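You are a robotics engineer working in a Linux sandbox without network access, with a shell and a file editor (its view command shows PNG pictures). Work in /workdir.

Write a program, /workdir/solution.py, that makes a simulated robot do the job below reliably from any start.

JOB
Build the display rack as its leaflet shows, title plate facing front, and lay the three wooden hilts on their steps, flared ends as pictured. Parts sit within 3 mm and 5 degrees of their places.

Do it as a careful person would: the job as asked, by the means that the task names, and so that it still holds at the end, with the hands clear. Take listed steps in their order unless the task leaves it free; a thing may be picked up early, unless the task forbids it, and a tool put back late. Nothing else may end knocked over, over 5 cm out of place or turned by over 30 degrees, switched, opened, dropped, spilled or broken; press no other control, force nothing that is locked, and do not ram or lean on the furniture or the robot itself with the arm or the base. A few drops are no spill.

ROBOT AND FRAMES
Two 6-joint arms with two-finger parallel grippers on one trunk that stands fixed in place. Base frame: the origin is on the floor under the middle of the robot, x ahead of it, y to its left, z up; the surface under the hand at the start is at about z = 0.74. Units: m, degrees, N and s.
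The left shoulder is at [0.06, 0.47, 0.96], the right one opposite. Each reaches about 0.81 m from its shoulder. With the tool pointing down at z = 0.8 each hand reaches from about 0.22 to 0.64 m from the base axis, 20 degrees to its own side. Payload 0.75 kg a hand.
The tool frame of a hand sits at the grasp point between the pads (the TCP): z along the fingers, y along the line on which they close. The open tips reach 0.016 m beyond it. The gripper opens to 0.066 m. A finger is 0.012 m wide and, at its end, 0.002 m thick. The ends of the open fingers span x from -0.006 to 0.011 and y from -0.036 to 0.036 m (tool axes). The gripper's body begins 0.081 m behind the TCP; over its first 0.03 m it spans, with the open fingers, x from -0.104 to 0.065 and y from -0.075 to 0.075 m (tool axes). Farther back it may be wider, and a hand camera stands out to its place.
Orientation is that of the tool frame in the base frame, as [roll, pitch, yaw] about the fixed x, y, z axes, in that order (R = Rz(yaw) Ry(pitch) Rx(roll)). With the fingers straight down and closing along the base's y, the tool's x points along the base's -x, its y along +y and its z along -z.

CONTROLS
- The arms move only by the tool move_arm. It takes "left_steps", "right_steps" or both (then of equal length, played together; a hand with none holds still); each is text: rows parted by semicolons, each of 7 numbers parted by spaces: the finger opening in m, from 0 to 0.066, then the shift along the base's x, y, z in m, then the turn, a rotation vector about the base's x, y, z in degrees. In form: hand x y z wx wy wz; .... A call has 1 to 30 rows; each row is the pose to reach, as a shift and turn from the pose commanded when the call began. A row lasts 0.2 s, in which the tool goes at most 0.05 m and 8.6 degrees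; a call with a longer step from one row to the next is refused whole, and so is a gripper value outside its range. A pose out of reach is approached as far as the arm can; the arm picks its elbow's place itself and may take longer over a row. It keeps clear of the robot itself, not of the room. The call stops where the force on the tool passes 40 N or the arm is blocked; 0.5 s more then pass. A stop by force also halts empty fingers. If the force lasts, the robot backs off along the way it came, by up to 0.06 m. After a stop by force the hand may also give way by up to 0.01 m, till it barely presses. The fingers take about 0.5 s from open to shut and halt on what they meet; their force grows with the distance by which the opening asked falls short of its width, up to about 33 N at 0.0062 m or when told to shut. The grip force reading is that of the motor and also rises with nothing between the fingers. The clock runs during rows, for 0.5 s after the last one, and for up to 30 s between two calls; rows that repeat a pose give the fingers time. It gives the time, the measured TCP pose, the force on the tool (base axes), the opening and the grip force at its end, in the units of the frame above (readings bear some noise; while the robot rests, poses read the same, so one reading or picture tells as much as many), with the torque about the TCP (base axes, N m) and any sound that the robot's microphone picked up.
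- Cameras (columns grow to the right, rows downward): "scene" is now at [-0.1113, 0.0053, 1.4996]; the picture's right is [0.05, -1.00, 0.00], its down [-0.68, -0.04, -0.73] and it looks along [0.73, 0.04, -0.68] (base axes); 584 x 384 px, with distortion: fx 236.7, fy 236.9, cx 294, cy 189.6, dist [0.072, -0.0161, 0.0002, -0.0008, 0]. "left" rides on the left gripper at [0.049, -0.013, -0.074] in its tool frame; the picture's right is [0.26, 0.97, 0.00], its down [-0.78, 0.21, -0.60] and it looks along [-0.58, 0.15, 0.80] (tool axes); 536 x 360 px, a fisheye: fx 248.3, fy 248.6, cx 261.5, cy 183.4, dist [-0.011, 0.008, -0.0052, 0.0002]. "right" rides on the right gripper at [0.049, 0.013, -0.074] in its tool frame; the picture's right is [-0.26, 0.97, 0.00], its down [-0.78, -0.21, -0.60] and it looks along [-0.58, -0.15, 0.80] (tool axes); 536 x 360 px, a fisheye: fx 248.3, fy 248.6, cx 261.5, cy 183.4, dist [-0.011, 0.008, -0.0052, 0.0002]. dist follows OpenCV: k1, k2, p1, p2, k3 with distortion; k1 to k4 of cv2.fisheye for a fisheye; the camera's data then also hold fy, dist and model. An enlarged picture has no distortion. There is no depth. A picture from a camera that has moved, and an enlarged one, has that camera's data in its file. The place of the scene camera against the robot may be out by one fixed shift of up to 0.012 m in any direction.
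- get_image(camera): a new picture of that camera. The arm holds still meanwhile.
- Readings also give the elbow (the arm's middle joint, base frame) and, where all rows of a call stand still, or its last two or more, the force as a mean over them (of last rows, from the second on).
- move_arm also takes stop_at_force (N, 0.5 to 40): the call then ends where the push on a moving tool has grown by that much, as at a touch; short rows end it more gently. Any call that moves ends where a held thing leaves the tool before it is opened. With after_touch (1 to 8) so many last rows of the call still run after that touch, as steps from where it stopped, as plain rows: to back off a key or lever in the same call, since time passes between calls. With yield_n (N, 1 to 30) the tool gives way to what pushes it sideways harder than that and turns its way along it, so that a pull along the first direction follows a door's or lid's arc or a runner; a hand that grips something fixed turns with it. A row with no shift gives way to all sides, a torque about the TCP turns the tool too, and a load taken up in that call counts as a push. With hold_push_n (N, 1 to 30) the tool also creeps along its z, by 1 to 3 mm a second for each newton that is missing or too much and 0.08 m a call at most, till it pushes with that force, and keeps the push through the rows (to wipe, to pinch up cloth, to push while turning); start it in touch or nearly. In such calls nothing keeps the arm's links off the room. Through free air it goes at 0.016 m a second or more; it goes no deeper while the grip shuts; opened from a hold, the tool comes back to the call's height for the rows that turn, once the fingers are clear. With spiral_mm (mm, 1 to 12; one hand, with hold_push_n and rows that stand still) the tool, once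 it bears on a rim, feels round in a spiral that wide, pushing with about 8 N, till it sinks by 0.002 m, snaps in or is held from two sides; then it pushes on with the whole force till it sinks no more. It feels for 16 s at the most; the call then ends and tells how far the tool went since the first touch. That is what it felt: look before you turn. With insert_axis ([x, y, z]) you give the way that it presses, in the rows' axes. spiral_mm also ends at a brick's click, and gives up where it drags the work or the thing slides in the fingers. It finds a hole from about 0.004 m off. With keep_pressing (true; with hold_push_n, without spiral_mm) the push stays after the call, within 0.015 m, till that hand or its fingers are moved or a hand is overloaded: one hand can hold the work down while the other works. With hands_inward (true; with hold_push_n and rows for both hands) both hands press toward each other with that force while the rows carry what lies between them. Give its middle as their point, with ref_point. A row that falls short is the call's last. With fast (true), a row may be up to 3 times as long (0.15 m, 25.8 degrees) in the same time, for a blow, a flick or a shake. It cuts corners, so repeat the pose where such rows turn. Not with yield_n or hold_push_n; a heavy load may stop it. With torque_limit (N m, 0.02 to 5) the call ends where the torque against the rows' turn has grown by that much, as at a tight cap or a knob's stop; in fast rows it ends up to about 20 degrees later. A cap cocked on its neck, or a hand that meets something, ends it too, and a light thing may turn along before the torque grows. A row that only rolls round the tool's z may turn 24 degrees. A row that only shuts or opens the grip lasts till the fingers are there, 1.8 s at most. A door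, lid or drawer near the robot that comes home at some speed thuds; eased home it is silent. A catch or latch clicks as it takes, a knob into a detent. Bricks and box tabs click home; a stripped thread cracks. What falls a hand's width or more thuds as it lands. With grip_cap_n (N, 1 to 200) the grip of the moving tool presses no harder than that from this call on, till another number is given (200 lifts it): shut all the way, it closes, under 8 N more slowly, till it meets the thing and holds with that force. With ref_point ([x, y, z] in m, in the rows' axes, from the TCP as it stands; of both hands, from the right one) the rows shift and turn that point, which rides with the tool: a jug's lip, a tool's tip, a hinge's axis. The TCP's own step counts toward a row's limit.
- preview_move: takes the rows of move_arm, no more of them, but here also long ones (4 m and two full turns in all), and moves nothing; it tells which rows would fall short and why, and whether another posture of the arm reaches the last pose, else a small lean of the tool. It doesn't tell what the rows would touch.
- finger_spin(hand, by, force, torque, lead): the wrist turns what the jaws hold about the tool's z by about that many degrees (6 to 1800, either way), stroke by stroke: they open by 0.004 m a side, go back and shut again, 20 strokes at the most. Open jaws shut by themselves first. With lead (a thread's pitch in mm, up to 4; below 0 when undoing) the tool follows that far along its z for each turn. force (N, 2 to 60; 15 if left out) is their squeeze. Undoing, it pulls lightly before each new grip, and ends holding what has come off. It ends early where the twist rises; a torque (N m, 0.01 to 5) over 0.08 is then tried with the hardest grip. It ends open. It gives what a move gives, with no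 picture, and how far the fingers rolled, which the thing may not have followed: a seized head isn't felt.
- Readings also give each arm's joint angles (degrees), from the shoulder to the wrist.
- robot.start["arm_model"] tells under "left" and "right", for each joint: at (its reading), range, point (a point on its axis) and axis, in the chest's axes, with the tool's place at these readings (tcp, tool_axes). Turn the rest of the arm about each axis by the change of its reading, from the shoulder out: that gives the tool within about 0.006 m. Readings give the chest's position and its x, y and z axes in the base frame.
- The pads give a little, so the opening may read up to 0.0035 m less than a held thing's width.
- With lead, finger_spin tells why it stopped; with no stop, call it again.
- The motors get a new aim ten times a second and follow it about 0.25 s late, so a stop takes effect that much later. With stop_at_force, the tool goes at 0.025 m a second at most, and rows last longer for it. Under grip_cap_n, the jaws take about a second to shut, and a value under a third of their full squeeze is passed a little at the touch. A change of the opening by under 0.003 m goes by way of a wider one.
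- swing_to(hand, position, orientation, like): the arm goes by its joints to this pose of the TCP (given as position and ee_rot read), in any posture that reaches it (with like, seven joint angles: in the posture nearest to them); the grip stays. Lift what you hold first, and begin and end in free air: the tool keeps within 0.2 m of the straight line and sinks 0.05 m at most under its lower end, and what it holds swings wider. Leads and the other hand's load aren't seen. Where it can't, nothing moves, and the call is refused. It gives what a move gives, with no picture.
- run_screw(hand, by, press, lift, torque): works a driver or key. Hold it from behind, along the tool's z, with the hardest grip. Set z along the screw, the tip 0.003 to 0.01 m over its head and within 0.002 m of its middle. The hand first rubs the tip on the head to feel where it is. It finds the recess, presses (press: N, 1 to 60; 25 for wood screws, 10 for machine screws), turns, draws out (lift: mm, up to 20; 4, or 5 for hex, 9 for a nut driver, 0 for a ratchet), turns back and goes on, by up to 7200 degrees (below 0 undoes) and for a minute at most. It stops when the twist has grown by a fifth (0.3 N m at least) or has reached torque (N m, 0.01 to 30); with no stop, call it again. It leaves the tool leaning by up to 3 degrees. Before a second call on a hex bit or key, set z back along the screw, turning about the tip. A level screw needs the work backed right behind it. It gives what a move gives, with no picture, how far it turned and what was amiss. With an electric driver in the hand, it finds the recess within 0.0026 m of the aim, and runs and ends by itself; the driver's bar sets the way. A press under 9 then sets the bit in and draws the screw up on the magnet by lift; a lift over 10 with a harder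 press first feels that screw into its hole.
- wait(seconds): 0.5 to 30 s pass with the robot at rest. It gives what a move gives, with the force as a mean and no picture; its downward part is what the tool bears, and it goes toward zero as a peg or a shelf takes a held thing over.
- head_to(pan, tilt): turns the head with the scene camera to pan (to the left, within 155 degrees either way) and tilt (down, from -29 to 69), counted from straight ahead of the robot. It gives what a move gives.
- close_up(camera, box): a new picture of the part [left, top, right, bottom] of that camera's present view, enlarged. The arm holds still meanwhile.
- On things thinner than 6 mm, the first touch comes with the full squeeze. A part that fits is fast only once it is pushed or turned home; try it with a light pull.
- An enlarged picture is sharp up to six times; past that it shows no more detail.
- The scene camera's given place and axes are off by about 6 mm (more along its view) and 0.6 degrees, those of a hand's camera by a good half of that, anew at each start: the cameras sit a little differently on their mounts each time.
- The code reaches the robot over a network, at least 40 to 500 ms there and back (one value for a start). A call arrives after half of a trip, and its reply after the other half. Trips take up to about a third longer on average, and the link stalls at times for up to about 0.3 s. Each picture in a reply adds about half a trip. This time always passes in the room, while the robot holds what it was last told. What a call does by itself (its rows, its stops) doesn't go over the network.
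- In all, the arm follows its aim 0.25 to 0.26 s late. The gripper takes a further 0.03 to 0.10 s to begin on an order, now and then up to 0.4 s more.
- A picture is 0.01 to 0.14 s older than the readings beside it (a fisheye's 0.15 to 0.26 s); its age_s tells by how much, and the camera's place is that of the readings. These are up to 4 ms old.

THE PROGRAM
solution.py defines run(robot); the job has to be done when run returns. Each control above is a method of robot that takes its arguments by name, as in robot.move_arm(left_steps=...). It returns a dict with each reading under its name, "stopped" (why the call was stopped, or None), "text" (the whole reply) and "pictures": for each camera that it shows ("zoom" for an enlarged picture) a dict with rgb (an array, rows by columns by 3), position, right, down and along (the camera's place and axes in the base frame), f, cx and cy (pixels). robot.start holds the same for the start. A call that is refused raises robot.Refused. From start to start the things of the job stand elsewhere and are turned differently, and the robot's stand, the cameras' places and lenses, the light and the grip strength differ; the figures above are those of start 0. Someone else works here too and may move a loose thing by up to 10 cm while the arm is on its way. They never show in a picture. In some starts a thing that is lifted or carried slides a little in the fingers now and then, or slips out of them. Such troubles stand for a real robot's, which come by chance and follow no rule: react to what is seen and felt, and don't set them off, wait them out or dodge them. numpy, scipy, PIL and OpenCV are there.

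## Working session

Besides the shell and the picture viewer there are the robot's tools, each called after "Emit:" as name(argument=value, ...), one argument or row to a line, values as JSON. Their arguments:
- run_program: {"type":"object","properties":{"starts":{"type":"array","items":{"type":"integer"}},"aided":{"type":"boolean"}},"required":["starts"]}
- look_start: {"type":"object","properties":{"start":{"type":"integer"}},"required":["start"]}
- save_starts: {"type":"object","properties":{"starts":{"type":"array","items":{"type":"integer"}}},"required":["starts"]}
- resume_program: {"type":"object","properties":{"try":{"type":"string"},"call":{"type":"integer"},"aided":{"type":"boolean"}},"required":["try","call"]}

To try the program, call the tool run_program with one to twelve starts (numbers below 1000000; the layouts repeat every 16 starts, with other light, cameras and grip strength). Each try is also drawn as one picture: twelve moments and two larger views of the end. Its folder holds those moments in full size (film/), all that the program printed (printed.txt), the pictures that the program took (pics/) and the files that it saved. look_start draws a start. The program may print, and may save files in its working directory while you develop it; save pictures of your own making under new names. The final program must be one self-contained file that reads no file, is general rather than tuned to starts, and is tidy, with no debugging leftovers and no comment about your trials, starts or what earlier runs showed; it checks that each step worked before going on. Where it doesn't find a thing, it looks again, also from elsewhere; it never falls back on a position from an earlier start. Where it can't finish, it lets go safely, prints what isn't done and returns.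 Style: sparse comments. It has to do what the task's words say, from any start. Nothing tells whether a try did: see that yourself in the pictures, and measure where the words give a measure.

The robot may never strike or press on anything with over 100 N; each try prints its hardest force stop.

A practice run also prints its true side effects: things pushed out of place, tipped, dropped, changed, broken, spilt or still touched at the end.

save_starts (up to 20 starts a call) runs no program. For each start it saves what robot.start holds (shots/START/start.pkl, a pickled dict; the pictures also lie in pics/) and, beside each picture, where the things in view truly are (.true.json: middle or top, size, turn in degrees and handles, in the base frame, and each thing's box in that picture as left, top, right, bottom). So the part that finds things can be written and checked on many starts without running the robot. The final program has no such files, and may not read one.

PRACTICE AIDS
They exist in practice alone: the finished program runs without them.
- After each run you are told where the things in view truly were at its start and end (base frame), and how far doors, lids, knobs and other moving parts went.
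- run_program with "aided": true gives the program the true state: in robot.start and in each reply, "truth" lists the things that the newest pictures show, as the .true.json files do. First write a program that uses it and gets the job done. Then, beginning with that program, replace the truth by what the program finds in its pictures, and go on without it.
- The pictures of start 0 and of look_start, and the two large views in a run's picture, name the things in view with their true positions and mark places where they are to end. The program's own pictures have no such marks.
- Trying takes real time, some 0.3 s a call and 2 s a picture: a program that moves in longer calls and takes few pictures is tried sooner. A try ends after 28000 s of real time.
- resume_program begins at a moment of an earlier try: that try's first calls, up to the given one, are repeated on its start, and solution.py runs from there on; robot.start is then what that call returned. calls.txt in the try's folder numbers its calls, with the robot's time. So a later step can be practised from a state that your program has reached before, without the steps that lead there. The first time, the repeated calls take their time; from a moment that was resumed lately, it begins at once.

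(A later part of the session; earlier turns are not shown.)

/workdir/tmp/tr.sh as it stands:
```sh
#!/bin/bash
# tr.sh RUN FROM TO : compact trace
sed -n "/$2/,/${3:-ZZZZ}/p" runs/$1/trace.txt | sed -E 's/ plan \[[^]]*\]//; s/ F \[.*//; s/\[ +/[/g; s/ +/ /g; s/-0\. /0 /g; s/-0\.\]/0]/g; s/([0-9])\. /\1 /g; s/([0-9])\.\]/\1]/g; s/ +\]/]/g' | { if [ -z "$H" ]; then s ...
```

```bash
cd /workdir; tmp/tr.sh 023_start34 '===== right peg' '===== left peg' | grep -v inch
```

```text
===== right peg 344
-- state 344 right peg t=630
 look 348 l q0.77/288 cam [-0.4 -0.8 0] | peg m0.70 0.70/53 [-0.3 -0.4 -0.6 -0.5 0.3 0]
 look 350 l q0.73/238 cam [-0.7 -0.9 0.6] | peg m0.66 0.74/50 [-0.2 0 0.1 0 -0.1 0]
 close_on 350 left peg tilt 45 az -165 camz -1.0 at [-1 0 52] w 14.8 centre [-167.5 405.9 29.4]
 closed 354 width 13.1 off [-1.66 -0.98 -0.7 -0.05 0.22 -0.1]
 look 357 l q0.77/174 cam [0 0 0.3] | peg m0.66 0.71/23 [0.4 -0.1 0.2 -0.3 -0.3 0]
-- state 357 right peg t=658
 hand_over 357 [11 61 131] tilt 79 az -76 camz -0.5
 look 359 l q0.69/715 cam [0.4 -2 0.7] | peg m0.85 0.85/25 [-0.1 -0.2 0.8 -0.2 -0.4 0]
 look 362 r q0.70/702 cam [1.3 1.4 -0.6] | peg m0.79 0.79/51 [0 -1.4 -2 0.5 -0.7 0]
 look 364 r q0.67/489 cam [0.4 1.4 -0.1] | peg m0.77 0.77/47 [-0.6 0.1 0 -0.2 0.3 0]
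 close_on 364 right peg tilt 76 az 16 camz -0.3 at [1 0 22] w 20.8 centre [-12.4 73.5 145.4]
 closed 368 width 19.6 off [-0.27 0.99 -0.36 0.04 0.05 0.17]
 look 373 r q0.68/450 cam [0.3 0.1 0.8] | peg m0.75 0.75/48 [1 0.2 -0.3 0.2 0.2 -0.1]
-- state 373 right peg t=699
 set_in 373 right peg right tilt 45 az 89 camz -1.0 [20 33 101 60 50 67]
 look 378 r q0.70/633 0.78/681 cam [0.1 1 0.1] | peg m0.62 0.70/49 0.56/54 [-0.5 -0.1 0.3 -0.4 0.8 0.1]| host 0.84/327 [13.9 -69.8 19.3] roll -0.3
 look 382 r q0.72/651 0.78/663 cam [0 0.9 0.4] | peg m0.61 0.62/48 0.60/51 [0 -0.1 -0.1 -0.1 0 0]| host 0.87/430 [13.8 -69.7 19.1] roll -0.2
 PUSH 385 h -4.5->-0.1 aim [0 0 0] err [0.4 1.6 0] rot [0.5 -0.4 -1]
 STIR 386 h -2.6 err [0.3 1.5 0]
 look 390 r q0.70/668 0.77/582 cam [-0.3 0.7 0] | peg m0.39 0.40/49 0.36/27 [0 0.2 0.1 0.1 0.4 -0.1]| host 0.87/496 [13.7 -69.7 19.4] roll -1.6
 look 394 r q0.71/670 0.78/593 cam [-0.4 1 0] | peg m0.41 0.42/51 0.38/27 [0.1 0.1 0.5 -0.2 1.9 0]| host 0.88/473 [13.9 -69.6 19.6] roll -2.8
 look 398 r q0.70/694 0.78/596 cam [-0.1 1 0.1] | peg m0.40 0.42/54 0.38/28 [0.2 0.1 -0.1 0.6 1 -0.1]| host 0.88/473 [13.9 -69.5 19.7] roll -3.1
 home 398 False [0.17 -0.29 4.82 1.51 0.16 -2.3] w 19.6
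 look 403 r q0.67/682 0.46/646 cam [3.9 2.4 -2.2] | peg m0.49 0.59/68 0.31/39 [1.1 0 -1.1 0 4.2 0]| host 0.56/386 [13.3 -70.2 19.6] roll -3.7
 look 407 r q0.68/710 0.79/666 cam [-0.8 2.1 0.1] | peg m0.54 0.58/64 0.50/48 [-0.3 -0.1 0.5 0.1 -0.4 0]| host 0.86/389 [13 -70 19.6] roll -0.3
 PUSH 410 h -4.5->-0.6 aim [0 0 0] err [0.6 0.7 0] rot [1.1 0.6 -0.1]
 STIR 411 h -2.8 err [1.4 1.6 0]
 look 415 r q0.70/707 0.79/586 cam [-0.5 1.3 -0.5] | peg m0.47 0.54/57 0.33/28 [0.1 0 -0.1 -0.1 0.5 0]| host 0.88/469 [13.7 -69.6 20] roll -3.1
 look 419 r q0.70/709 0.79/589 cam [0 0.9 -0.3] | peg m0.48 0.56/57 0.34/29 [0 0 0 0.2 0.6 0]| host 0.88/464 [13.8 -69.5 20] roll -3.1
 look 423 r q0.70/709 0.79/585 cam [-0.2 0.9 -0.3] | peg m0.49 0.58/58 0.34/31 [0.2 0 -0.1 0.4 1.4 0]| host 0.89/461 [13.8 -69.5 20.1] roll -3.3
 home 423 False [0.02 0.49 4.25 2.16 1.18 -0.23] w 19.6
 look 428 r q0.69/729 0.78/683 cam [-0.6 0.6 -0.1] | peg m0.62 0.65/70 0.58/55 [-0.3 -0.2 0.6 0.1 -1.1 0.1]| host 0.85/335 [13.7 -69.7 19.9] roll -1.2
 look 432 r q0.67/714 0.77/673 cam [-0.4 1 0.2] | peg m0.35 0.34/52 0.36/48 [-1.5 0.1 0.5 0.2 -11.4 0.1]| host 0.85/353 [13.7 -69.7 19.7] roll -1.1
 look 436 r q0.69/639 0.76/696 cam [-0.1 0.9 0.1] | peg m0.24 0.22/56 0.25/54 [-1.1 0.2 2.3 -1.2 -4.3 0.2]| host 0.88/414 [14 -69.8 19.4] roll -1.5
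 TROUBLE 436 the peg can't be seen in the fingers [19.7, 26.7]
-- state 436 right peg t=804
 set_in 436 right peg right tilt 37 az 88 camz -1.0 [23 32 98 48 47 79]
 look 439 r q0.69/595 0.78/696 cam [0.4 0.9 0.4] | peg m0.40 0.39/59 0.41/46 [-1.4 -0.8 -2.6 0.9 -11.2 0.3]| host 0.86/395 [14 -69.8 19.3] roll -0.8
 look 443 r q0.65/569 0.77/695 cam [-0.2 1.1 0] | peg m0.32 0.32/55 0.32/44 [1.1 -1.3 -1.7 3.2 0.9 0.1]| host 0.86/445 [14 -69.9 19.3] roll -1.1
 TROUBLE 443 the peg can't be seen in the fingers [19.7, 26.7]
 put_down 443
===== left peg 449
```

```bash
cd /workdir; wc -l src/*.py; cat src/e_arm.py
```

```text
   298 src/a_geom.py
   291 src/b_vision.py
    74 src/c_kin.py
   135 src/d_parts.py
   313 src/e_arm.py
   110 src/f_kinds.py
   239 src/g_find.py
   350 src/h_plan.py
   496 src/i_job.py
  2306 total


# ---------------------------------------------------------------- one arm, calibrated by what its camera sees

FRICTION = np.radians([0.29, 0.28, 0.44, 0.12, 0.08, 0.22])
LOAD_FRICTION = np.radians([0, 0.073, 0, 0, 0, 0])
SAG = np.radians([0, 0.17, 0.2, 1.5, 0.8, 0])
WANDER, EMPTY = spread(0.6, 0.12), 0.9
DOWN = np.diag([-1.0, 1, -1])
FOREARM_SHAPE = Shape().block((-45, 45), (-35, 35), (-20, 310))
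UPPER_ARM_SHAPE = Shape().block((-35, 85), (-40, 40), (0, 330))


class Trouble(Exception):
    pass


class Arm:
    """Poses are in the kit's frame. The error state holds base, joint, local and mount offsets."""

    def __init__(self, robot, side):
        self.robot, self.side, self.name = robot, side, "left" if side > 0 else "right"
        start = robot.start
        self.chain = Chain(start["arm_model"][self.name], start["chest position"])
        self.base, self.mount = np.eye(4), nominal_mount(side)
        self.told = [offset(self.mount, inv(read_pose(start, self.name)) @ camera_pose(start["pictures"][self.name]))]
        self.mount_quality = 0.4
        self.error = np.zeros(24)
        self.doubt = np.diag(np.r_[spread(9, 0.7), np.radians(np.full(6, 1.6)), WANDER, spread(0.5, 0.3)] ** 2)
        self.camera = Frame()
        self.tool = Frame(inv(self.mount), self.camera, PALM_SHAPES[side])
        self.fingers = [Frame(None, self.tool, FINGER_SHAPES[s], grow=0.8 * MM) for s in SIDES]
        self.held, self.q, self.opening = None, None, WIDEST
        self.bias, self.way = np.zeros(6), np.zeros(6)
        self.rest = self.solve(pose([0.2, 0.62 * side, 1.08], DOWN))
        self.read(start)
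        self.calibrate(View(start["pictures"][self.name], self.camera))
        self.anchor()

    # -- model

    def calibrate(self, view):
        """Finds the camera's place on the hand from the empty fingers."""
        fingers = [Frame(f.T, self.tool, f.shape) for f in self.fingers]
        self.tool.T = inv(nominal_mount(self.side))
        self.tool.expect(carried(spread(3, 0.4), self.tool.T))
        quality = Fit([view], fingers, fingers, [self.tool]).search().refine().quality()[0]
        if quality > self.mount_quality:
            self.mount, self.mount_quality = inv(self.tool.T), quality
        self.tool.T = inv(nudge(self.mount, self.error[18:]))
        self.place(self.q)

    def camera_at(self, q, error=None):
        e = self.error if error is None else error
        pivot = pose(self.chain.shoulder)
        base = self.base @ nudge(pivot, e[:6]) @ inv(pivot)
        return nudge(nudge(base @ self.chain.fk(q + e[6:12]), e[12:18]) @ self.mount, e[18:])

    def tool_at(self, q):
        return self.camera_at(q) @ self.tool.T

    def tool_for(self, X):
        """The tool's pose that puts the held part at X."""
        return X @ inv(self.held.T) @ self.tool.T

    def solve(self, T, margin=0.05):
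        """Joint readings that put the tool there, with the wrist well off its singular posture."""
        e, pivot = self.error, pose(self.chain.shoulder)
        base = self.base @ nudge(pivot, e[:6]) @ inv(pivot)
        for q in self.chain.solutions(inv(base) @ T @ inv(nudge(np.eye(4), e[12:18])), margin):
            if q[4] > 0.1 + 2 * margin and q[2] > 0.3 + 2 * margin:
                return q - e[6:12]
        return None

    def sensitivity(self):
        T = self.camera_at(self.q)
        return np.array([offset(T, self.camera_at(self.q, self.error + d)) for d in np.eye(24) * 1e-5]).T / 1e-5

    def place(self, q):
        if self.q is not None:
            keep = np.ones(24)
            keep[12:18] = np.exp(-np.linalg.norm(q - self.q) / 0.5)
            self.error, self.doubt = self.error * keep, self.doubt * np.outer(keep, keep)
            self.doubt[12:18, 12:18] += np.diag((1 - keep[12:18] ** 2) * WANDER ** 2)
        self.q, self.camera.T = q, self.camera_at(q)

    def predict(self):
        self.J = self.sensitivity()
        self.expected = self.J @ self.doubt @ self.J.T + np.diag(spread(0.15, 0.04) ** 2)
        return self.camera.expect(self.expected, self.camera_at(self.q))

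    def learn(self):
        gain = self.doubt @ self.J.T @ np.linalg.inv(self.expected)
        self.error = self.error + gain @ offset(self.camera.mean, self.camera.T)
        self.doubt = self.doubt - gain @ (self.expected - self.camera.cov) @ gain.T
        self.tool.T = inv(nudge(self.mount, self.error[18:]))

    def hand(self, T, opening):
        return fingers_at(T, opening) + [(T, self.tool.shape)]

    def limbs(self, q):
        upper = self.base[:3, :3] @ rz(self.chain.way * q[0]) @ ry(q[1])
        shoulder = apply(self.base, self.chain.shoulder)
        return [(pose(shoulder + upper @ UPPER_ARM, upper @ ry(q[2])), FOREARM_SHAPE),
                (pose(shoulder, upper), UPPER_ARM_SHAPE)]

    def body(self, q, opening=None):
        T = self.tool_at(q)
        load = [(T @ inv(self.tool.world) @ self.held.world, self.held.shape)] if self.held else []
        return self.hand(T, self.width if opening is None else opening) + load + self.limbs(q)

    # -- controls

    def read(self, reply):
        self.width = reply[self.name + "_grip_width"] / MM
        for s, finger in zip(SIDES, self.fingers):
            finger.T = at(0, s * self.width / 2, 0)
        self.place(self.chain.from_reading(reply[self.name + "_joint angles"], read_pose(reply, self.name)))

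    def picture(self):
        """A new view. Its camera data also tell where the joints have come to rest."""
        picture = self.robot.get_image(camera=self.name)["pictures"][self.name]
        read, nominal = self.chain.fk(self.q), nominal_mount(self.side)
        self.told.append(offset(nominal, inv(read) @ camera_pose(picture)))
        T = camera_pose(picture) @ inv(nudge(nominal, np.median(self.told, axis=0)))
        self.place(self.q + np.linalg.lstsq(self.chain.jacobian(self.q), offset(read, T), rcond=1e-3)[0])
        return View(picture, self.camera)

    def call(self, control, **arguments):
        try:
            reply = control(**arguments)
        except self.robot.Refused as refusal:
            raise Trouble("the %s arm refuses: %s" % (self.name, refusal))
        self.read(reply)
        return reply

    def anchor(self):
        """Makes the commanded pose a known one, where the arm is."""
        self.way = np.zeros(6)
        self.aim = np.clip(self.q + self.lead(self.q, self.way), self.chain.low + 0.002, self.chain.high - 0.002)
        T = self.chain.fk(self.aim)
        turn = Rotation.from_matrix(T[:3, :3]).as_euler("xyz", degrees=True)
        self.call(self.robot.swing_to, hand=self.name, position=T[:3, 3].tolist(), orientation=turn.tolist(),
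                  like=np.degrees(np.insert(self.aim, 2, 0)).tolist())

    def send(self, aims, opening=None, **options):
        """Plays commanded joint angles as rows."""
        self.opening = self.opening if opening is None else opening
        for k in range(0, len(aims), 30):
            start, rows, batch = self.chain.fk(self.aim), [], aims[k:k + 30]
            for T in map(self.chain.fk, batch):
                row = np.r_[self.opening * MM, T[:3, 3] - start[:3, 3], np.degrees(logr(T[:3, :3] @ start[:3, :3].T))]
                rows.append(" ".join("%.6f" % v for v in row))
            reply = self.call(self.robot.move_arm, **{self.name + "_steps": ";".join(rows)}, **options)
            self.aim = batch[-1]
            if reply["stopped"]:
                self.anchor()
                raise Trouble("the %s arm was stopped: %s" % (self.name, reply["stopped"]))
            if self.held and self.width < EMPTY:
                raise Trouble("the %s slipped out" % self.held.name)

    def play(self, q):
        """The middle and the half width of the band in which a command leaves the joints standing."""
        T, axes, points = self.chain.links(q)
        weights = [(2, 7.8, blend(pose(points[1]), pose(points[2]), 0.75)[:3, 3]),
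                   (3, 7.2, 0.38 * points[2] + 0.62 * points[3]), (6, 7.4, points[3] + 0.095 * T[:3, 2])]
        load = sum(w * (np.arange(6) < n) * np.cross(axes, p - points)[:, 2] for n, w, p in weights)
        return self.bias + SAG * load, FRICTION + LOAD_FRICTION * np.abs(load)

    def lead(self, q, way):
        """How far the command must lie from joints that last went that way."""
        middle, band = self.play(q)
        return middle + way * band

    def take_stock(self, since, learn=0.0):
        """Notes where in their play the joints stand."""
        middle, band = self.play(self.q)
        pull = self.aim - self.q - middle
        driven = np.trunc(self.way) * (self.q - since) > np.radians(0.1)
        self.bias += learn * driven * (pull - self.way * band)
        self.way = np.where(driven, self.way, np.clip(pull / band, -1, 1))

    def follow(self, path, speed=1.0, rest=0, touching=False, **options):
        """Goes through joint readings, leading each joint by its friction and sag."""
        path = np.vstack([self.q, path])
        fine = np.vstack([np.linspace(a, b, 2 + int(np.abs(b - a).max() / 0.03))[1:] for a, b in zip(path, path[1:])])
        fine = np.vstack([self.q, fine])
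        poses = [self.chain.fk(q) for q in fine]
        cost = [max(d / 0.036, a / 6.5) + 1e-6 for d, a in map(gap, poses, poses[1:])]
        cost = np.r_[0, np.cumsum(cost)] / speed
        s = np.linspace(0, 1, 2 + int(1.25 * cost[-1]))[1:]
        s = cost[-1] * (s - 0.4 * np.sin(2 * np.pi * s) / (2 * np.pi))
        farthest, since, aims = self.q, self.q, []
        for q in np.array([np.interp(s, cost, column) for column in fine.T]).T:
            farthest = np.where(np.trunc(self.way) * (q - farthest) > 0, q, farthest)
            turns = np.abs(q - farthest) > np.radians(0.04)
            self.way = np.where(turns, np.sign(q - farthest), self.way)
            since, farthest = np.where(turns, farthest, since), np.where(turns, q, farthest)
            aims.append(q + self.lead(q, self.way))
        self.send(self.shorten(aims) + aims[-1:] * rest, **options)
        self.take_stock(since, 0 if touching else 0.3)

    def shorten(self, aims):
        rows = [self.aim]
        for aim in aims:
            d, a = gap(self.chain.fk(rows[-1]), self.chain.fk(aim))
            rows.extend(np.linspace(rows[-1], aim, 2 + int(max(d / 0.046, a / 8)))[1:])
        return rows[1:]

    def line(self, T, start=None, margin=0.0):
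        """Joint readings along a straight way of the tool, or None."""
        A = self.tool_at(self.q) if start is None else start
        d, a = gap(A, T)
        path = [self.solve(blend(A, T, s), margin=margin) for s in np.linspace(0, 1, 2 + int(max(d / 0.012, a / 5)))[1:]]
        if any(q is None for q in path) or np.abs(np.diff(path, axis=0)).max(initial=0) > 0.7:
            return None
        return path

    def glide(self, T, speed=0.4, **options):
        path = self.line(T)
        if path is None or np.abs(path[0] - self.q).max() > 0.7:
            raise Trouble("the %s arm can't get there in a straight line" % self.name)
        self.follow(path, speed, **options)

    def motion(self, q, point):
        """How a point that rides with the tool shifts and turns by the joints."""
        T, axes, points = self.chain.links(q + self.error[6:12])
        R = self.base[:3, :3]
        local = apply(inv(self.tool_at(q)), point)
        return np.vstack([R @ np.cross(axes, apply(T, local) - points).T, R @ axes.T])

    def inch(self, point, targets, way):
        """Takes a point that rides with the tool through places nearby and returns where it is due.

        The command only shifts, since any turn of it makes the tool waver, and the joints' play is allowed for.
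        """
        rng, aims, T = np.random.default_rng(0), [], self.chain.fk(self.aim)
        motion, band = self.motion(self.q, point)[:3], self.play(self.q)[1]
        rates = np.linalg.inv(self.chain.jacobian(self.aim))[:, :3] @ T[:3, :3].T
        for target in targets:
            plain = best = (target - point) @ self.base[:3, :3]
            for width in (1.5, 0.6, 0.2, 0.05):
                shifts = np.vstack([best, rng.normal(best, width * MM, (300, 3))])
                pull = self.way * band + shifts @ rates.T
                due = point + (pull - np.clip(pull, -band, band)) @ motion.T
                miss = (due - target) @ (np.eye(3) - 0.7 * np.outer(way, way))
                k = np.argmin((miss ** 2).sum(1) + 0.01 * ((shifts - plain) ** 2).sum(1))
                best = shifts[k]
            T, point, self.way = shifted(T, best), due[k], np.clip(pull[k] / band, -1, 1)
            aims.append(min(self.chain.solutions(T, -0.05), key=lambda q: np.abs(q - self.aim).sum()))
        since = self.q
        self.send(aims)
        self.take_stock(since)
        return point

    def stir(self, moves):
        """Goes through small moves of the tool, on top of whatever push the command holds."""
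        T, start, last, aims = self.tool_at(self.q), self.q, self.q, []
        base = self.aim - self.lead(self.q, self.way)
        for q in (self.solve(move @ T, margin=0.0) for move in moves):
            if q is not None:
                self.way = np.where(np.abs(q - last) > np.radians(0.02), np.sign(q - last), self.way)
                aims, last = aims + [base + q - start + self.lead(q, self.way)] * 2, q
        self.send(aims)

    def grip(self, opening):
        self.send([self.aim] * 2, opening)

    def relax(self):
        """Takes the push off what the tool bears on."""
        self.way = np.zeros(6)
        self.send(self.shorten([self.q + self.lead(self.q, self.way)]))

    def route(self, goal, obstacles, opening=None, margin=22 * MM):
        """Waypoints to the goal that keep clear: straight out of tight places, and over the top if need be."""
        def clearance(q):
            return obstacles.clearance(self.body(q, opening), 80 * MM, -6 * MM)

        def free(a, b):
            sweep, s = max(np.abs(b - a) @ [0.7, 0.7, 0.5, 0.25, 0.25, 0.12], 1e-6), 0.0
            while s < 1:
                room = clearance(a + s * (b - a))
                if room < need:
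                    return False
                s += (room - need + 15 * MM) / sweep
            return True

        def exits(q):
            T, near = self.tool_at(q), clearance(q)
            inward = unit((apply(self.base, self.chain.shoulder) - T[:3, 3]) * [1, 1, 0])
            found = [([q], near)]
            for length, way in itertools.product((0.04, 0.09, 0.16, 0.24), (EZ, -T[:3, 2], unit(EZ + inward))):
                path = self.line(shifted(T, length * way), T)
                if path is not None and np.abs(path[-1] - q).max() < 1.2:
                    rooms = [clearance(p) for p in path[::2] + path[-1:]]
                    if min(rooms) > min(near, margin) - 2.5 * MM:
                        found.append(([q] + path, rooms[-1]))
            return found

        starts, ends = exits(self.q), exits(goal)
        rng = np.random.default_rng(0)
        for need in (margin, margin / 2, margin / 5):
            pairs = [(a, b) for (a, room_a), (b, room_b) in itertools.product(starts, ends) if min(room_a, room_b) > need]
            for a, b in sorted(pairs, key=lambda p: len(p[0]) + len(p[1]))[:40]:
                if free(a[-1], b[-1]):
                    return a[1:] + b[::-1]
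            for _ in range(60 if pairs else 0):
                a, b = pairs[rng.integers(len(pairs))]
                via = (a[-1] + b[-1]) / 2 + rng.normal([0, -0.5, 0, 0, 0, 0], 0.35)
                via = np.clip(via, np.maximum(self.chain.low + 0.1, [-9, -9, 0.5, -9, 0.3, -9]), self.chain.high - 0.1)
                if clearance(via) > need and free(a[-1], via) and free(via, b[-1]):
                    return a[1:] + [via] + b[::-1]
        raise Trouble("the %s arm finds no clear way" % self.name)
```

```bash
cd /workdir; cat src/h_plan.py
```

```text
# ---------------------------------------------------------------- the leaflet's steps

class Goal:
    """A seat on a host. The nose, a point of the part, goes in first and so many mm deep."""

    way, firm, leaves, uprights = -EZ, True, True, ()
    probes, give, skew, catch, lead_in, play = ([0.2, -2, -4.5],), 2.8, 1.5, 1.5 * MM, 15, spread(0.3, 0.25)

    def __init__(self, name, kind, host, seat, depth, nose=(0, 0, 0)):
        self.name, self.kind, self.host, self.seat = name, kind, host, seat
        self.depth, self.nose, self.part = depth, np.array(nose) * MM, None

    @property
    def world(self):
        return self.host.part.world @ self.seat

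    @property
    def hosts(self):
        return [self.host.part] + [u.part for u in self.host.uprights]

    @property
    def focus(self):
        return apply(self.before(0), self.nose)

    def stage(self, parts):
        return self

    def bars(self, T):
        """Whether a tool that ends up there would have had to pass through something."""
        return False

    def book(self, part):
        self.part, part.placed, part.play = part, True, self.play
        part.attach(self.host.part)

    def before(self, mm, aside=0.0):
        """The part's pose with its nose that far short of the hole."""
        return shifted(self.world, aside - self.way * (self.depth + mm) * MM)

    def error(self, T):
        """How far the nose is short of its seat and how far aside, in mm."""
        d = (apply(T, self.nose) - apply(self.world, self.nose)) / MM
        return -d @ self.way, d - self.way * (d @ self.way)

    def name_sides(self, part):
        """Of the poses that look the same, gives the part the one nearest to the seat."""
        part.T = part.T @ min(self.kind.turns, key=lambda S: gap(part.world @ S, self.world)[1])

    def engaged(self, part):
        T = min((part.world @ S for S in self.kind.turns), key=lambda T: gap(T, self.world)[1])
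        short, aside = self.error(T)
        return -40 < short < self.depth - 3 and np.linalg.norm(aside) < 3 and gap(T, self.world)[1] < 12

    def met(self, part):
        centre = apply(self.world, self.kind.centre)
        return np.linalg.norm(part.centre - centre) < 2 * MM and between(part.world[:3, 2], self.world[:3, 2]) < 3.5


class Window(Goal):
    """The rail, balanced in the right window. The push rocks the upright, so it binds less if it dips."""

    firm, give, catch, tolerance, dip = False, 1.9, 1.8 * MM, 2, 2
    y, face, probes = -68, -SLOT_Y - 9.5, ([0.2, -2, -4], [-6.5], [-9], [-12])

    def __init__(self, kind, base, uprights):
        super().__init__("rail", kind, base, at(0, self.y, 0, 90), self.y + 116 - self.face, (116, 0, 0))
        self.uprights = uprights

    @property
    def hosts(self):
        return [u.part for u in self.uprights]

    @property
    def windows(self):
        return [apply(host.world, np.array([WINDOW_X, 0, WINDOW_Z]) * MM) for host in self.hosts]

    @property
    def way(self):
        a, b = self.windows
        return rot(EX, -self.dip) @ unit(b - a)

    @property
    def world(self):
        a, way = self.windows[0], self.way
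        middle = np.mean([apply(host.world, WINDOW_X * MM * EX) for host in self.hosts], axis=0)
        return pose(a + way * (middle - a)[1], align(EY, way)) @ self.seat

    def bars(self, T):
        return apply(T, TIP * MM)[1] > self.windows[0][1] - 22 * MM

    def ends(self, part):
        return sorted(apply(part.world, np.outer(SIDES, self.nose)), key=lambda p: p[1])

    def threads(self, part, window, slack):
        """Whether the rail's nose is past the rim of this window."""
        a, b = self.ends(part)
        return a[1] < window[1] < b[1] + 6.5 * MM and np.linalg.norm(np.cross(window - a, unit(b - a))) < slack

    def engaged(self, part):
        return self.threads(part, self.windows[0], 12 * MM)

    def met(self, part):
        return False


class Bridge(Window):
    """The rail with its nose in the left window. On the way there it swivels in the right one."""

    leaves, lead_in, tolerance, dip = False, 10, 3.5, 0
    y, face, probes = -46.5, SLOT_Y - 9.5, Window.probes[:3]

    def before(self, mm, aside=0.0):
        T, pivot = super().before(mm), self.windows[0]
        reach = apply(T, self.nose) - pivot
        return pose(pivot, align(reach, reach + aside)) @ pose(-pivot) @ T


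class Tie(Bridge):
    """The rail, centred in both windows."""

    y, play = 0, spread([1.5, 0.3, 0.3], 0.25)

    def stage(self, parts):
        if not self.engaged(parts[0]) or parts[0].centre[1] < -0.085:
            return Window(self.kind, self.host, self.uprights)
        return self if self.threads(parts[0], self.windows[1], 3.5 * MM) else Bridge(self.kind, self.host, self.uprights)

    def short(self, part):
        return (self.world[:3, 3] - part.centre) @ self.way

    def met(self, part):
        return self.stage([part]) is self and abs(self.short(part)) < 0.7 * MM

    def book(self, part):
        self.name_sides(part)
        super().book(part)


def leaflet(kinds, plinth):
    upright, rail, peg, saddle, plate, *hilts = kinds
    names = {-1: "right", 1: "left"}
    base = Goal("plinth", None, None, None, 0)
    base.part = plinth
    uprights = [Goal(names[j] + " upright", upright, base, at(SLOT_X, j * SLOT_Y, PLINTH_TOP), 15, (0, 0, -15)) for j in SIDES]
    for goal in uprights:
        goal.play = spread(0.3, [1.2, 0.2, 0.2])
    tie = Tie(rail, base, uprights)
    pegs = [Goal(names[j] + " peg", peg, tie, at(j * RAIL_HOLE, 0, 6.8 - 20.2), 20.2) for j in SIDES]
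    saddles = [Goal("%s saddle of step %d" % (names[j], k + 1), saddle, host, at(STEPS[k][0], 0, STEPS[k][1]), 10.3, (0, 0, -10.3))
               for j, host in zip(SIDES, uprights) for k in (2, 1, 0)]
    title = Goal("title plate", plate, base, at(PLATE_X, 0, PLINTH_TOP - PLATE_DEPTH), PLATE_DEPTH)
    laid = [Goal(kind.name, kind, base, at(SLOT_X + x, 0, PLINTH_TOP + z + HILT_REST) @ pose(R=rot(EX, 90)), 9)
            for kind, (x, z) in zip(hilts, STEPS)]
    return uprights + [tie] + pegs + saddles + [title] + laid


# ---------------------------------------------------------------- choosing arms and grasps

HANDOVER, NEVER = 2.5, np.inf
BACK_OFF = 45.0


def tight(obstacles, placed):
    room = obstacles.clearance(placed, 10 * MM, -0.6 * MM) / MM
    return (3 / (room + 1)) ** 2 if room > -0.6 else NEVER


def strain(arm, T):
    """The cost of a posture: a stretched arm and a straight wrist are hard to steer."""
    q = arm.solve(T, margin=0.02)
    if q is None:
        return NEVER
    limits = np.minimum(q - arm.chain.low, arm.chain.high - q)
    return (0.5 / max(q[2] - 0.2, 0.05)) ** 2 + (0.3 / max(q[4], 0.05)) ** 2 + 3 * np.exp(-limits.min() / 0.08)


def cheapest(options, exact, bound=NEVER, most=40):
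    """Of pairs of a lower bound and an item, the one whose exact cost is least."""
    best = (bound, None)
    for low, item in sorted(options, key=lambda o: o[0])[:most]:
        if low >= best[0]:
            break
        cost, result = exact(low, item, best[0])
        if cost < best[0]:
            best = (cost, result)
    return best if best[1] is not None else (NEVER, None)


class Planner:
    """Finds the way of a part to one goal: a first grasp, then as many hand-overs as it takes."""

    def __init__(self, bench, arms, goal):
        self.bench, self.arms, self.goal, self.kind = bench, arms, goal, goal.kind
        self.scene = self.obstacles([p for p in bench.loose(goal.kind) if p.parent is not None or goal.engaged(p)])
        self.known = {}

    def obstacles(self, without):
        things = self.bench.things + [self.bench.room]
        return Obstacles(solids_of((t.world, t.shape) for t in things if t not in without))

    def remembered(self, key, work):
            self.known[key] = work()

    def crowding(self, arm, obstacles, T, grasp):
        q = arm.solve(T, margin=0.02)
        cost = tight(obstacles, arm.hand(T, grasp.opening - 4) + arm.limbs(q))
        return cost + (0.3 * tight(obstacles, arm.hand(backed(T, 20), grasp.opening)) if cost < NEVER else 0)

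    def placing(self, arm, grasp, turns=None):
        """The cost of setting the part in with this grasp, and which of its like turns to use."""
        goal, seat, high = self.goal, self.goal.world, self.goal.before(16)
        options = []
        for S in turns or self.kind.turns:
            T = seat @ S @ grasp.T
            eye = T @ arm.mount
            sight = apply(inv(eye), apply(seat, goal.nose))
            in_view = (np.abs(sight[:2]) < sight[2] * np.array([1.1, 0.65])).all()
            cost = strain(arm, T) if in_view and not goal.bars(T) else NEVER
            if cost < NEVER:
                cost = max(cost, strain(arm, high @ S @ grasp.T)) + 0.1 * strain(arm, backed(T, 30))
                cost += 1.5 * (1 - abs(eye[:3, :3] @ unit(sight) @ goal.way)) ** 2 + (np.linalg.norm(sight) / 0.16) ** 2
                options.append((grasp.cost + cost + 3 * max(eye[2, 2] + 0.3, 0), S))

        def exact(low, S, _):
            cost = self.crowding(arm, self.scene, seat @ S @ grasp.T, grasp)
            if cost < NEVER:
                cost = max(cost, tight(self.scene, arm.hand(high @ S @ grasp.T, grasp.width)))
            return low + cost, S

        return cheapest([o for o in options if o[0] < NEVER], exact, most=12)

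    def onward(self, arm, grasp, passes, bound=NEVER):
        """The cost from here on, and either the turn for the goal or the hand-over that comes next."""
        direct = self.remembered((arm, grasp), lambda: self.placing(arm, grasp))
        if passes == 0 or min(direct[0], bound) < HANDOVER + 1:
            return direct
        taker, mine = self.arms[-arm.side], grasp.T
        options = []
        for other in self.kind.grasps:
            rest = self.onward(taker, other, 0)[0] if passes == 1 else HANDOVER + 1 + other.cost
            for S in self.kind.turns[::1 + len(self.kind.turns) // 12] if rest < NEVER else ():
                T = S @ other.T
                apart = np.linalg.norm(apply(T, TIP * MM) - apply(mine, TIP * MM))
                spread_ = between(T[:3, 2], mine[:3, 2])
                if apart > 9 * MM and (spread_ > 55 or apart > 0.1):
                    options.append((HANDOVER + rest + ((spread_ - 105) / 90) ** 2, (other, S, rest)))
        giver = Obstacles(solids_of(arm.hand(mine, grasp.width + 6) + arm.hand(backed(mine, 15), grasp.opening)[:2]))

        def exact(low, item, best):
            other, S, rest = item
            turned = other.turned(S)
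            cost = low + tight(giver, taker.hand(turned.T, other.opening - 4))
            if cost < best and passes > 1:
                cost += self.remembered((taker, other, 1), lambda: self.onward(taker, other, 1))[0] - rest
            if cost >= best:
                return NEVER, None
            more, X = self.meeting(arm, grasp, taker, turned)
            return cost + more, (X, turned)

        handed = cheapest(options, exact, min(direct[0], bound), most=250 if passes == 1 else 60)
        return min(direct, handed, key=lambda plan: plan[0])

    def meeting(self, giver, grasp, taker, other):
        """Where in the air the part can change hands."""
        a, b = grasp.T, other.T
        across = unit(apply(a, [0, 0, -0.2]) - apply(b, [0, 0, -0.2])) * giver.side
        middle = (a[:3, 3] + b[:3, 3]) / 2
        front = apply(giver.base, [0.37, 0, 0])
        place = np.array([min(front[0], -0.02), front[1], 0.13 + self.kind.radius * 0.6])
        options = []
        for roll, yaw in itertools.product(range(0, 360, 20), (-25, 0, 25)):
            R = rot(EZ, yaw) @ rot(EY, roll) @ align(across, EY)
            X = pose(place - R @ middle, R)
            eyes = (X @ a @ giver.mount)[2, 2], (X @ b @ taker.mount)[2, 2]
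            if max(eyes) < 0.3:
                cost = strain(giver, X @ a)
                cost += strain(taker, X @ b) if cost < NEVER else 0
                if cost < NEVER and max(strain(giver, backed(X @ a, BACK_OFF)), strain(taker, backed(X @ b, BACK_OFF))) < NEVER:
                    options.append((0.5 * cost + sum(max(e + 0.5, 0) for e in eyes), X))

        def exact(low, X, _):
            bodies = [arm.hand(X @ T, 40) + arm.limbs(arm.solve(X @ T, margin=0.02)) for arm, T in ((giver, a), (taker, b))]
            clear = self.scene.clearance(bodies[0] + bodies[1] + [(X, self.kind.shape)], 25 * MM, 20 * MM) > 20 * MM
            clear = clear and Obstacles(solids_of(bodies[0][2:])).clearance(bodies[1][3:], 25 * MM, 20 * MM) > 20 * MM
            return (low if clear else NEVER), X

        return cheapest(options, exact, most=8)

    def fetch(self, parts):
        """The arm, the part and the grasp to begin with."""
        options = []
        for part in parts:
            engaged, around = self.goal.engaged(part), self.obstacles([part])
            if engaged:
                self.goal.name_sides(part)
            awkward = 3.0 * (len(parts) > 1 and part.world[2, 2] < 0.9) + 20 * engaged
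            for arm, grasp in itertools.product(self.arms.values(), self.kind.grasps):
                picks = []
                for S in self.kind.turns:
                    T = part.world @ S @ grasp.T
                    cost = strain(arm, T) if T[2, 2] < 0.1 else NEVER
                    if cost < NEVER:
                        cost += 0.2 * strain(arm, backed(T, BACK_OFF)) + 3 * max((T @ arm.mount)[2, 2] + 0.3, 0)
                        cost += 0.2 * strain(arm, self.goal.world @ S @ grasp.T if engaged else shifted(T, 0.04 * EZ))
                        picks.append((0.6 * cost + 3 * sum(gap(T, M)[1] < 25 for M in part.misses), S))

                def exact(low, S, _):
                    return low + self.crowding(arm, around, part.world @ S @ grasp.T, grasp), S

                for cost, S in [cheapest([p], exact) for p in picks] if engaged else [cheapest(picks, exact, most=8)]:
                    if cost < NEVER:
                        options.append((cost - awkward, arm, part, grasp, S, engaged))

        best = (NEVER, None)
        for passes in range(3):
            def total(low, option, bound):
                cost, arm, part, grasp, S, engaged = option
                rest = self.placing(arm, grasp, [S]) if engaged else self.onward(arm, grasp, passes, bound - cost)
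                return cost + rest[0], option

            bounded = [(o[0] + (HANDOVER + 1 + 0.5 * o[3].cost / max(passes, 1)) * passes, o) for o in options]
            best = min(best, cheapest(bounded, total, best[0], most=(2000, 25, 6)[passes]), key=lambda plan: plan[0])
        last_resort = min((o for o in options if not o[5]), key=lambda o: o[0] + o[3].cost, default=None)
        if not (best[1] or last_resort):
            raise Trouble("no hand gets at the %s" % self.kind.name)
        _, arm, part, grasp, S, _ = best[1] or last_resort
        return arm, part, grasp.turned(S)

    def prod(self, end, way, travel):
        """An arm, the turn of its tool and the corner of its shut fingertips with which to push this point along."""
        corners, options = np.array([(x, y, TIP[2]) for x in (7.9, -1.8) for y in (-1.8, 1.8)]) * MM, []
        for arm, tilt, swing, roll in itertools.product(self.arms.values(), (35, 50, 65), (-30, 0, 30), range(0, 360, 30)):
            R = align(EZ, rot(EZ, swing) @ rot(np.cross(way, EZ), tilt) @ -EZ) @ rot(EZ, roll)
            tip = max(corners, key=lambda p: R @ p @ way)
            poses = [pose(end + way * s - R @ tip, R) for s in (-0.02, travel)]
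            cost = max(strain(arm, T) for T in poses) + 3 * max((poses[0] @ arm.mount)[2, 2] + 0.5, 0)
            options.append((cost + (swing / 60) ** 2 + max(arm.side * way[1], 0), (arm, R, tip, poses)))

        def exact(low, option, _):
            arm, R, tip, poses = option
            return low + sum(self.crowding(arm, self.scene, T, Grasp(T, -8)) for T in poses), (arm, R, tip)

        found = cheapest([o for o in options if o[0] < NEVER], exact)[1]
        if found is None:
            raise Trouble("no hand gets at the end of the %s" % self.kind.name)
        return found
```

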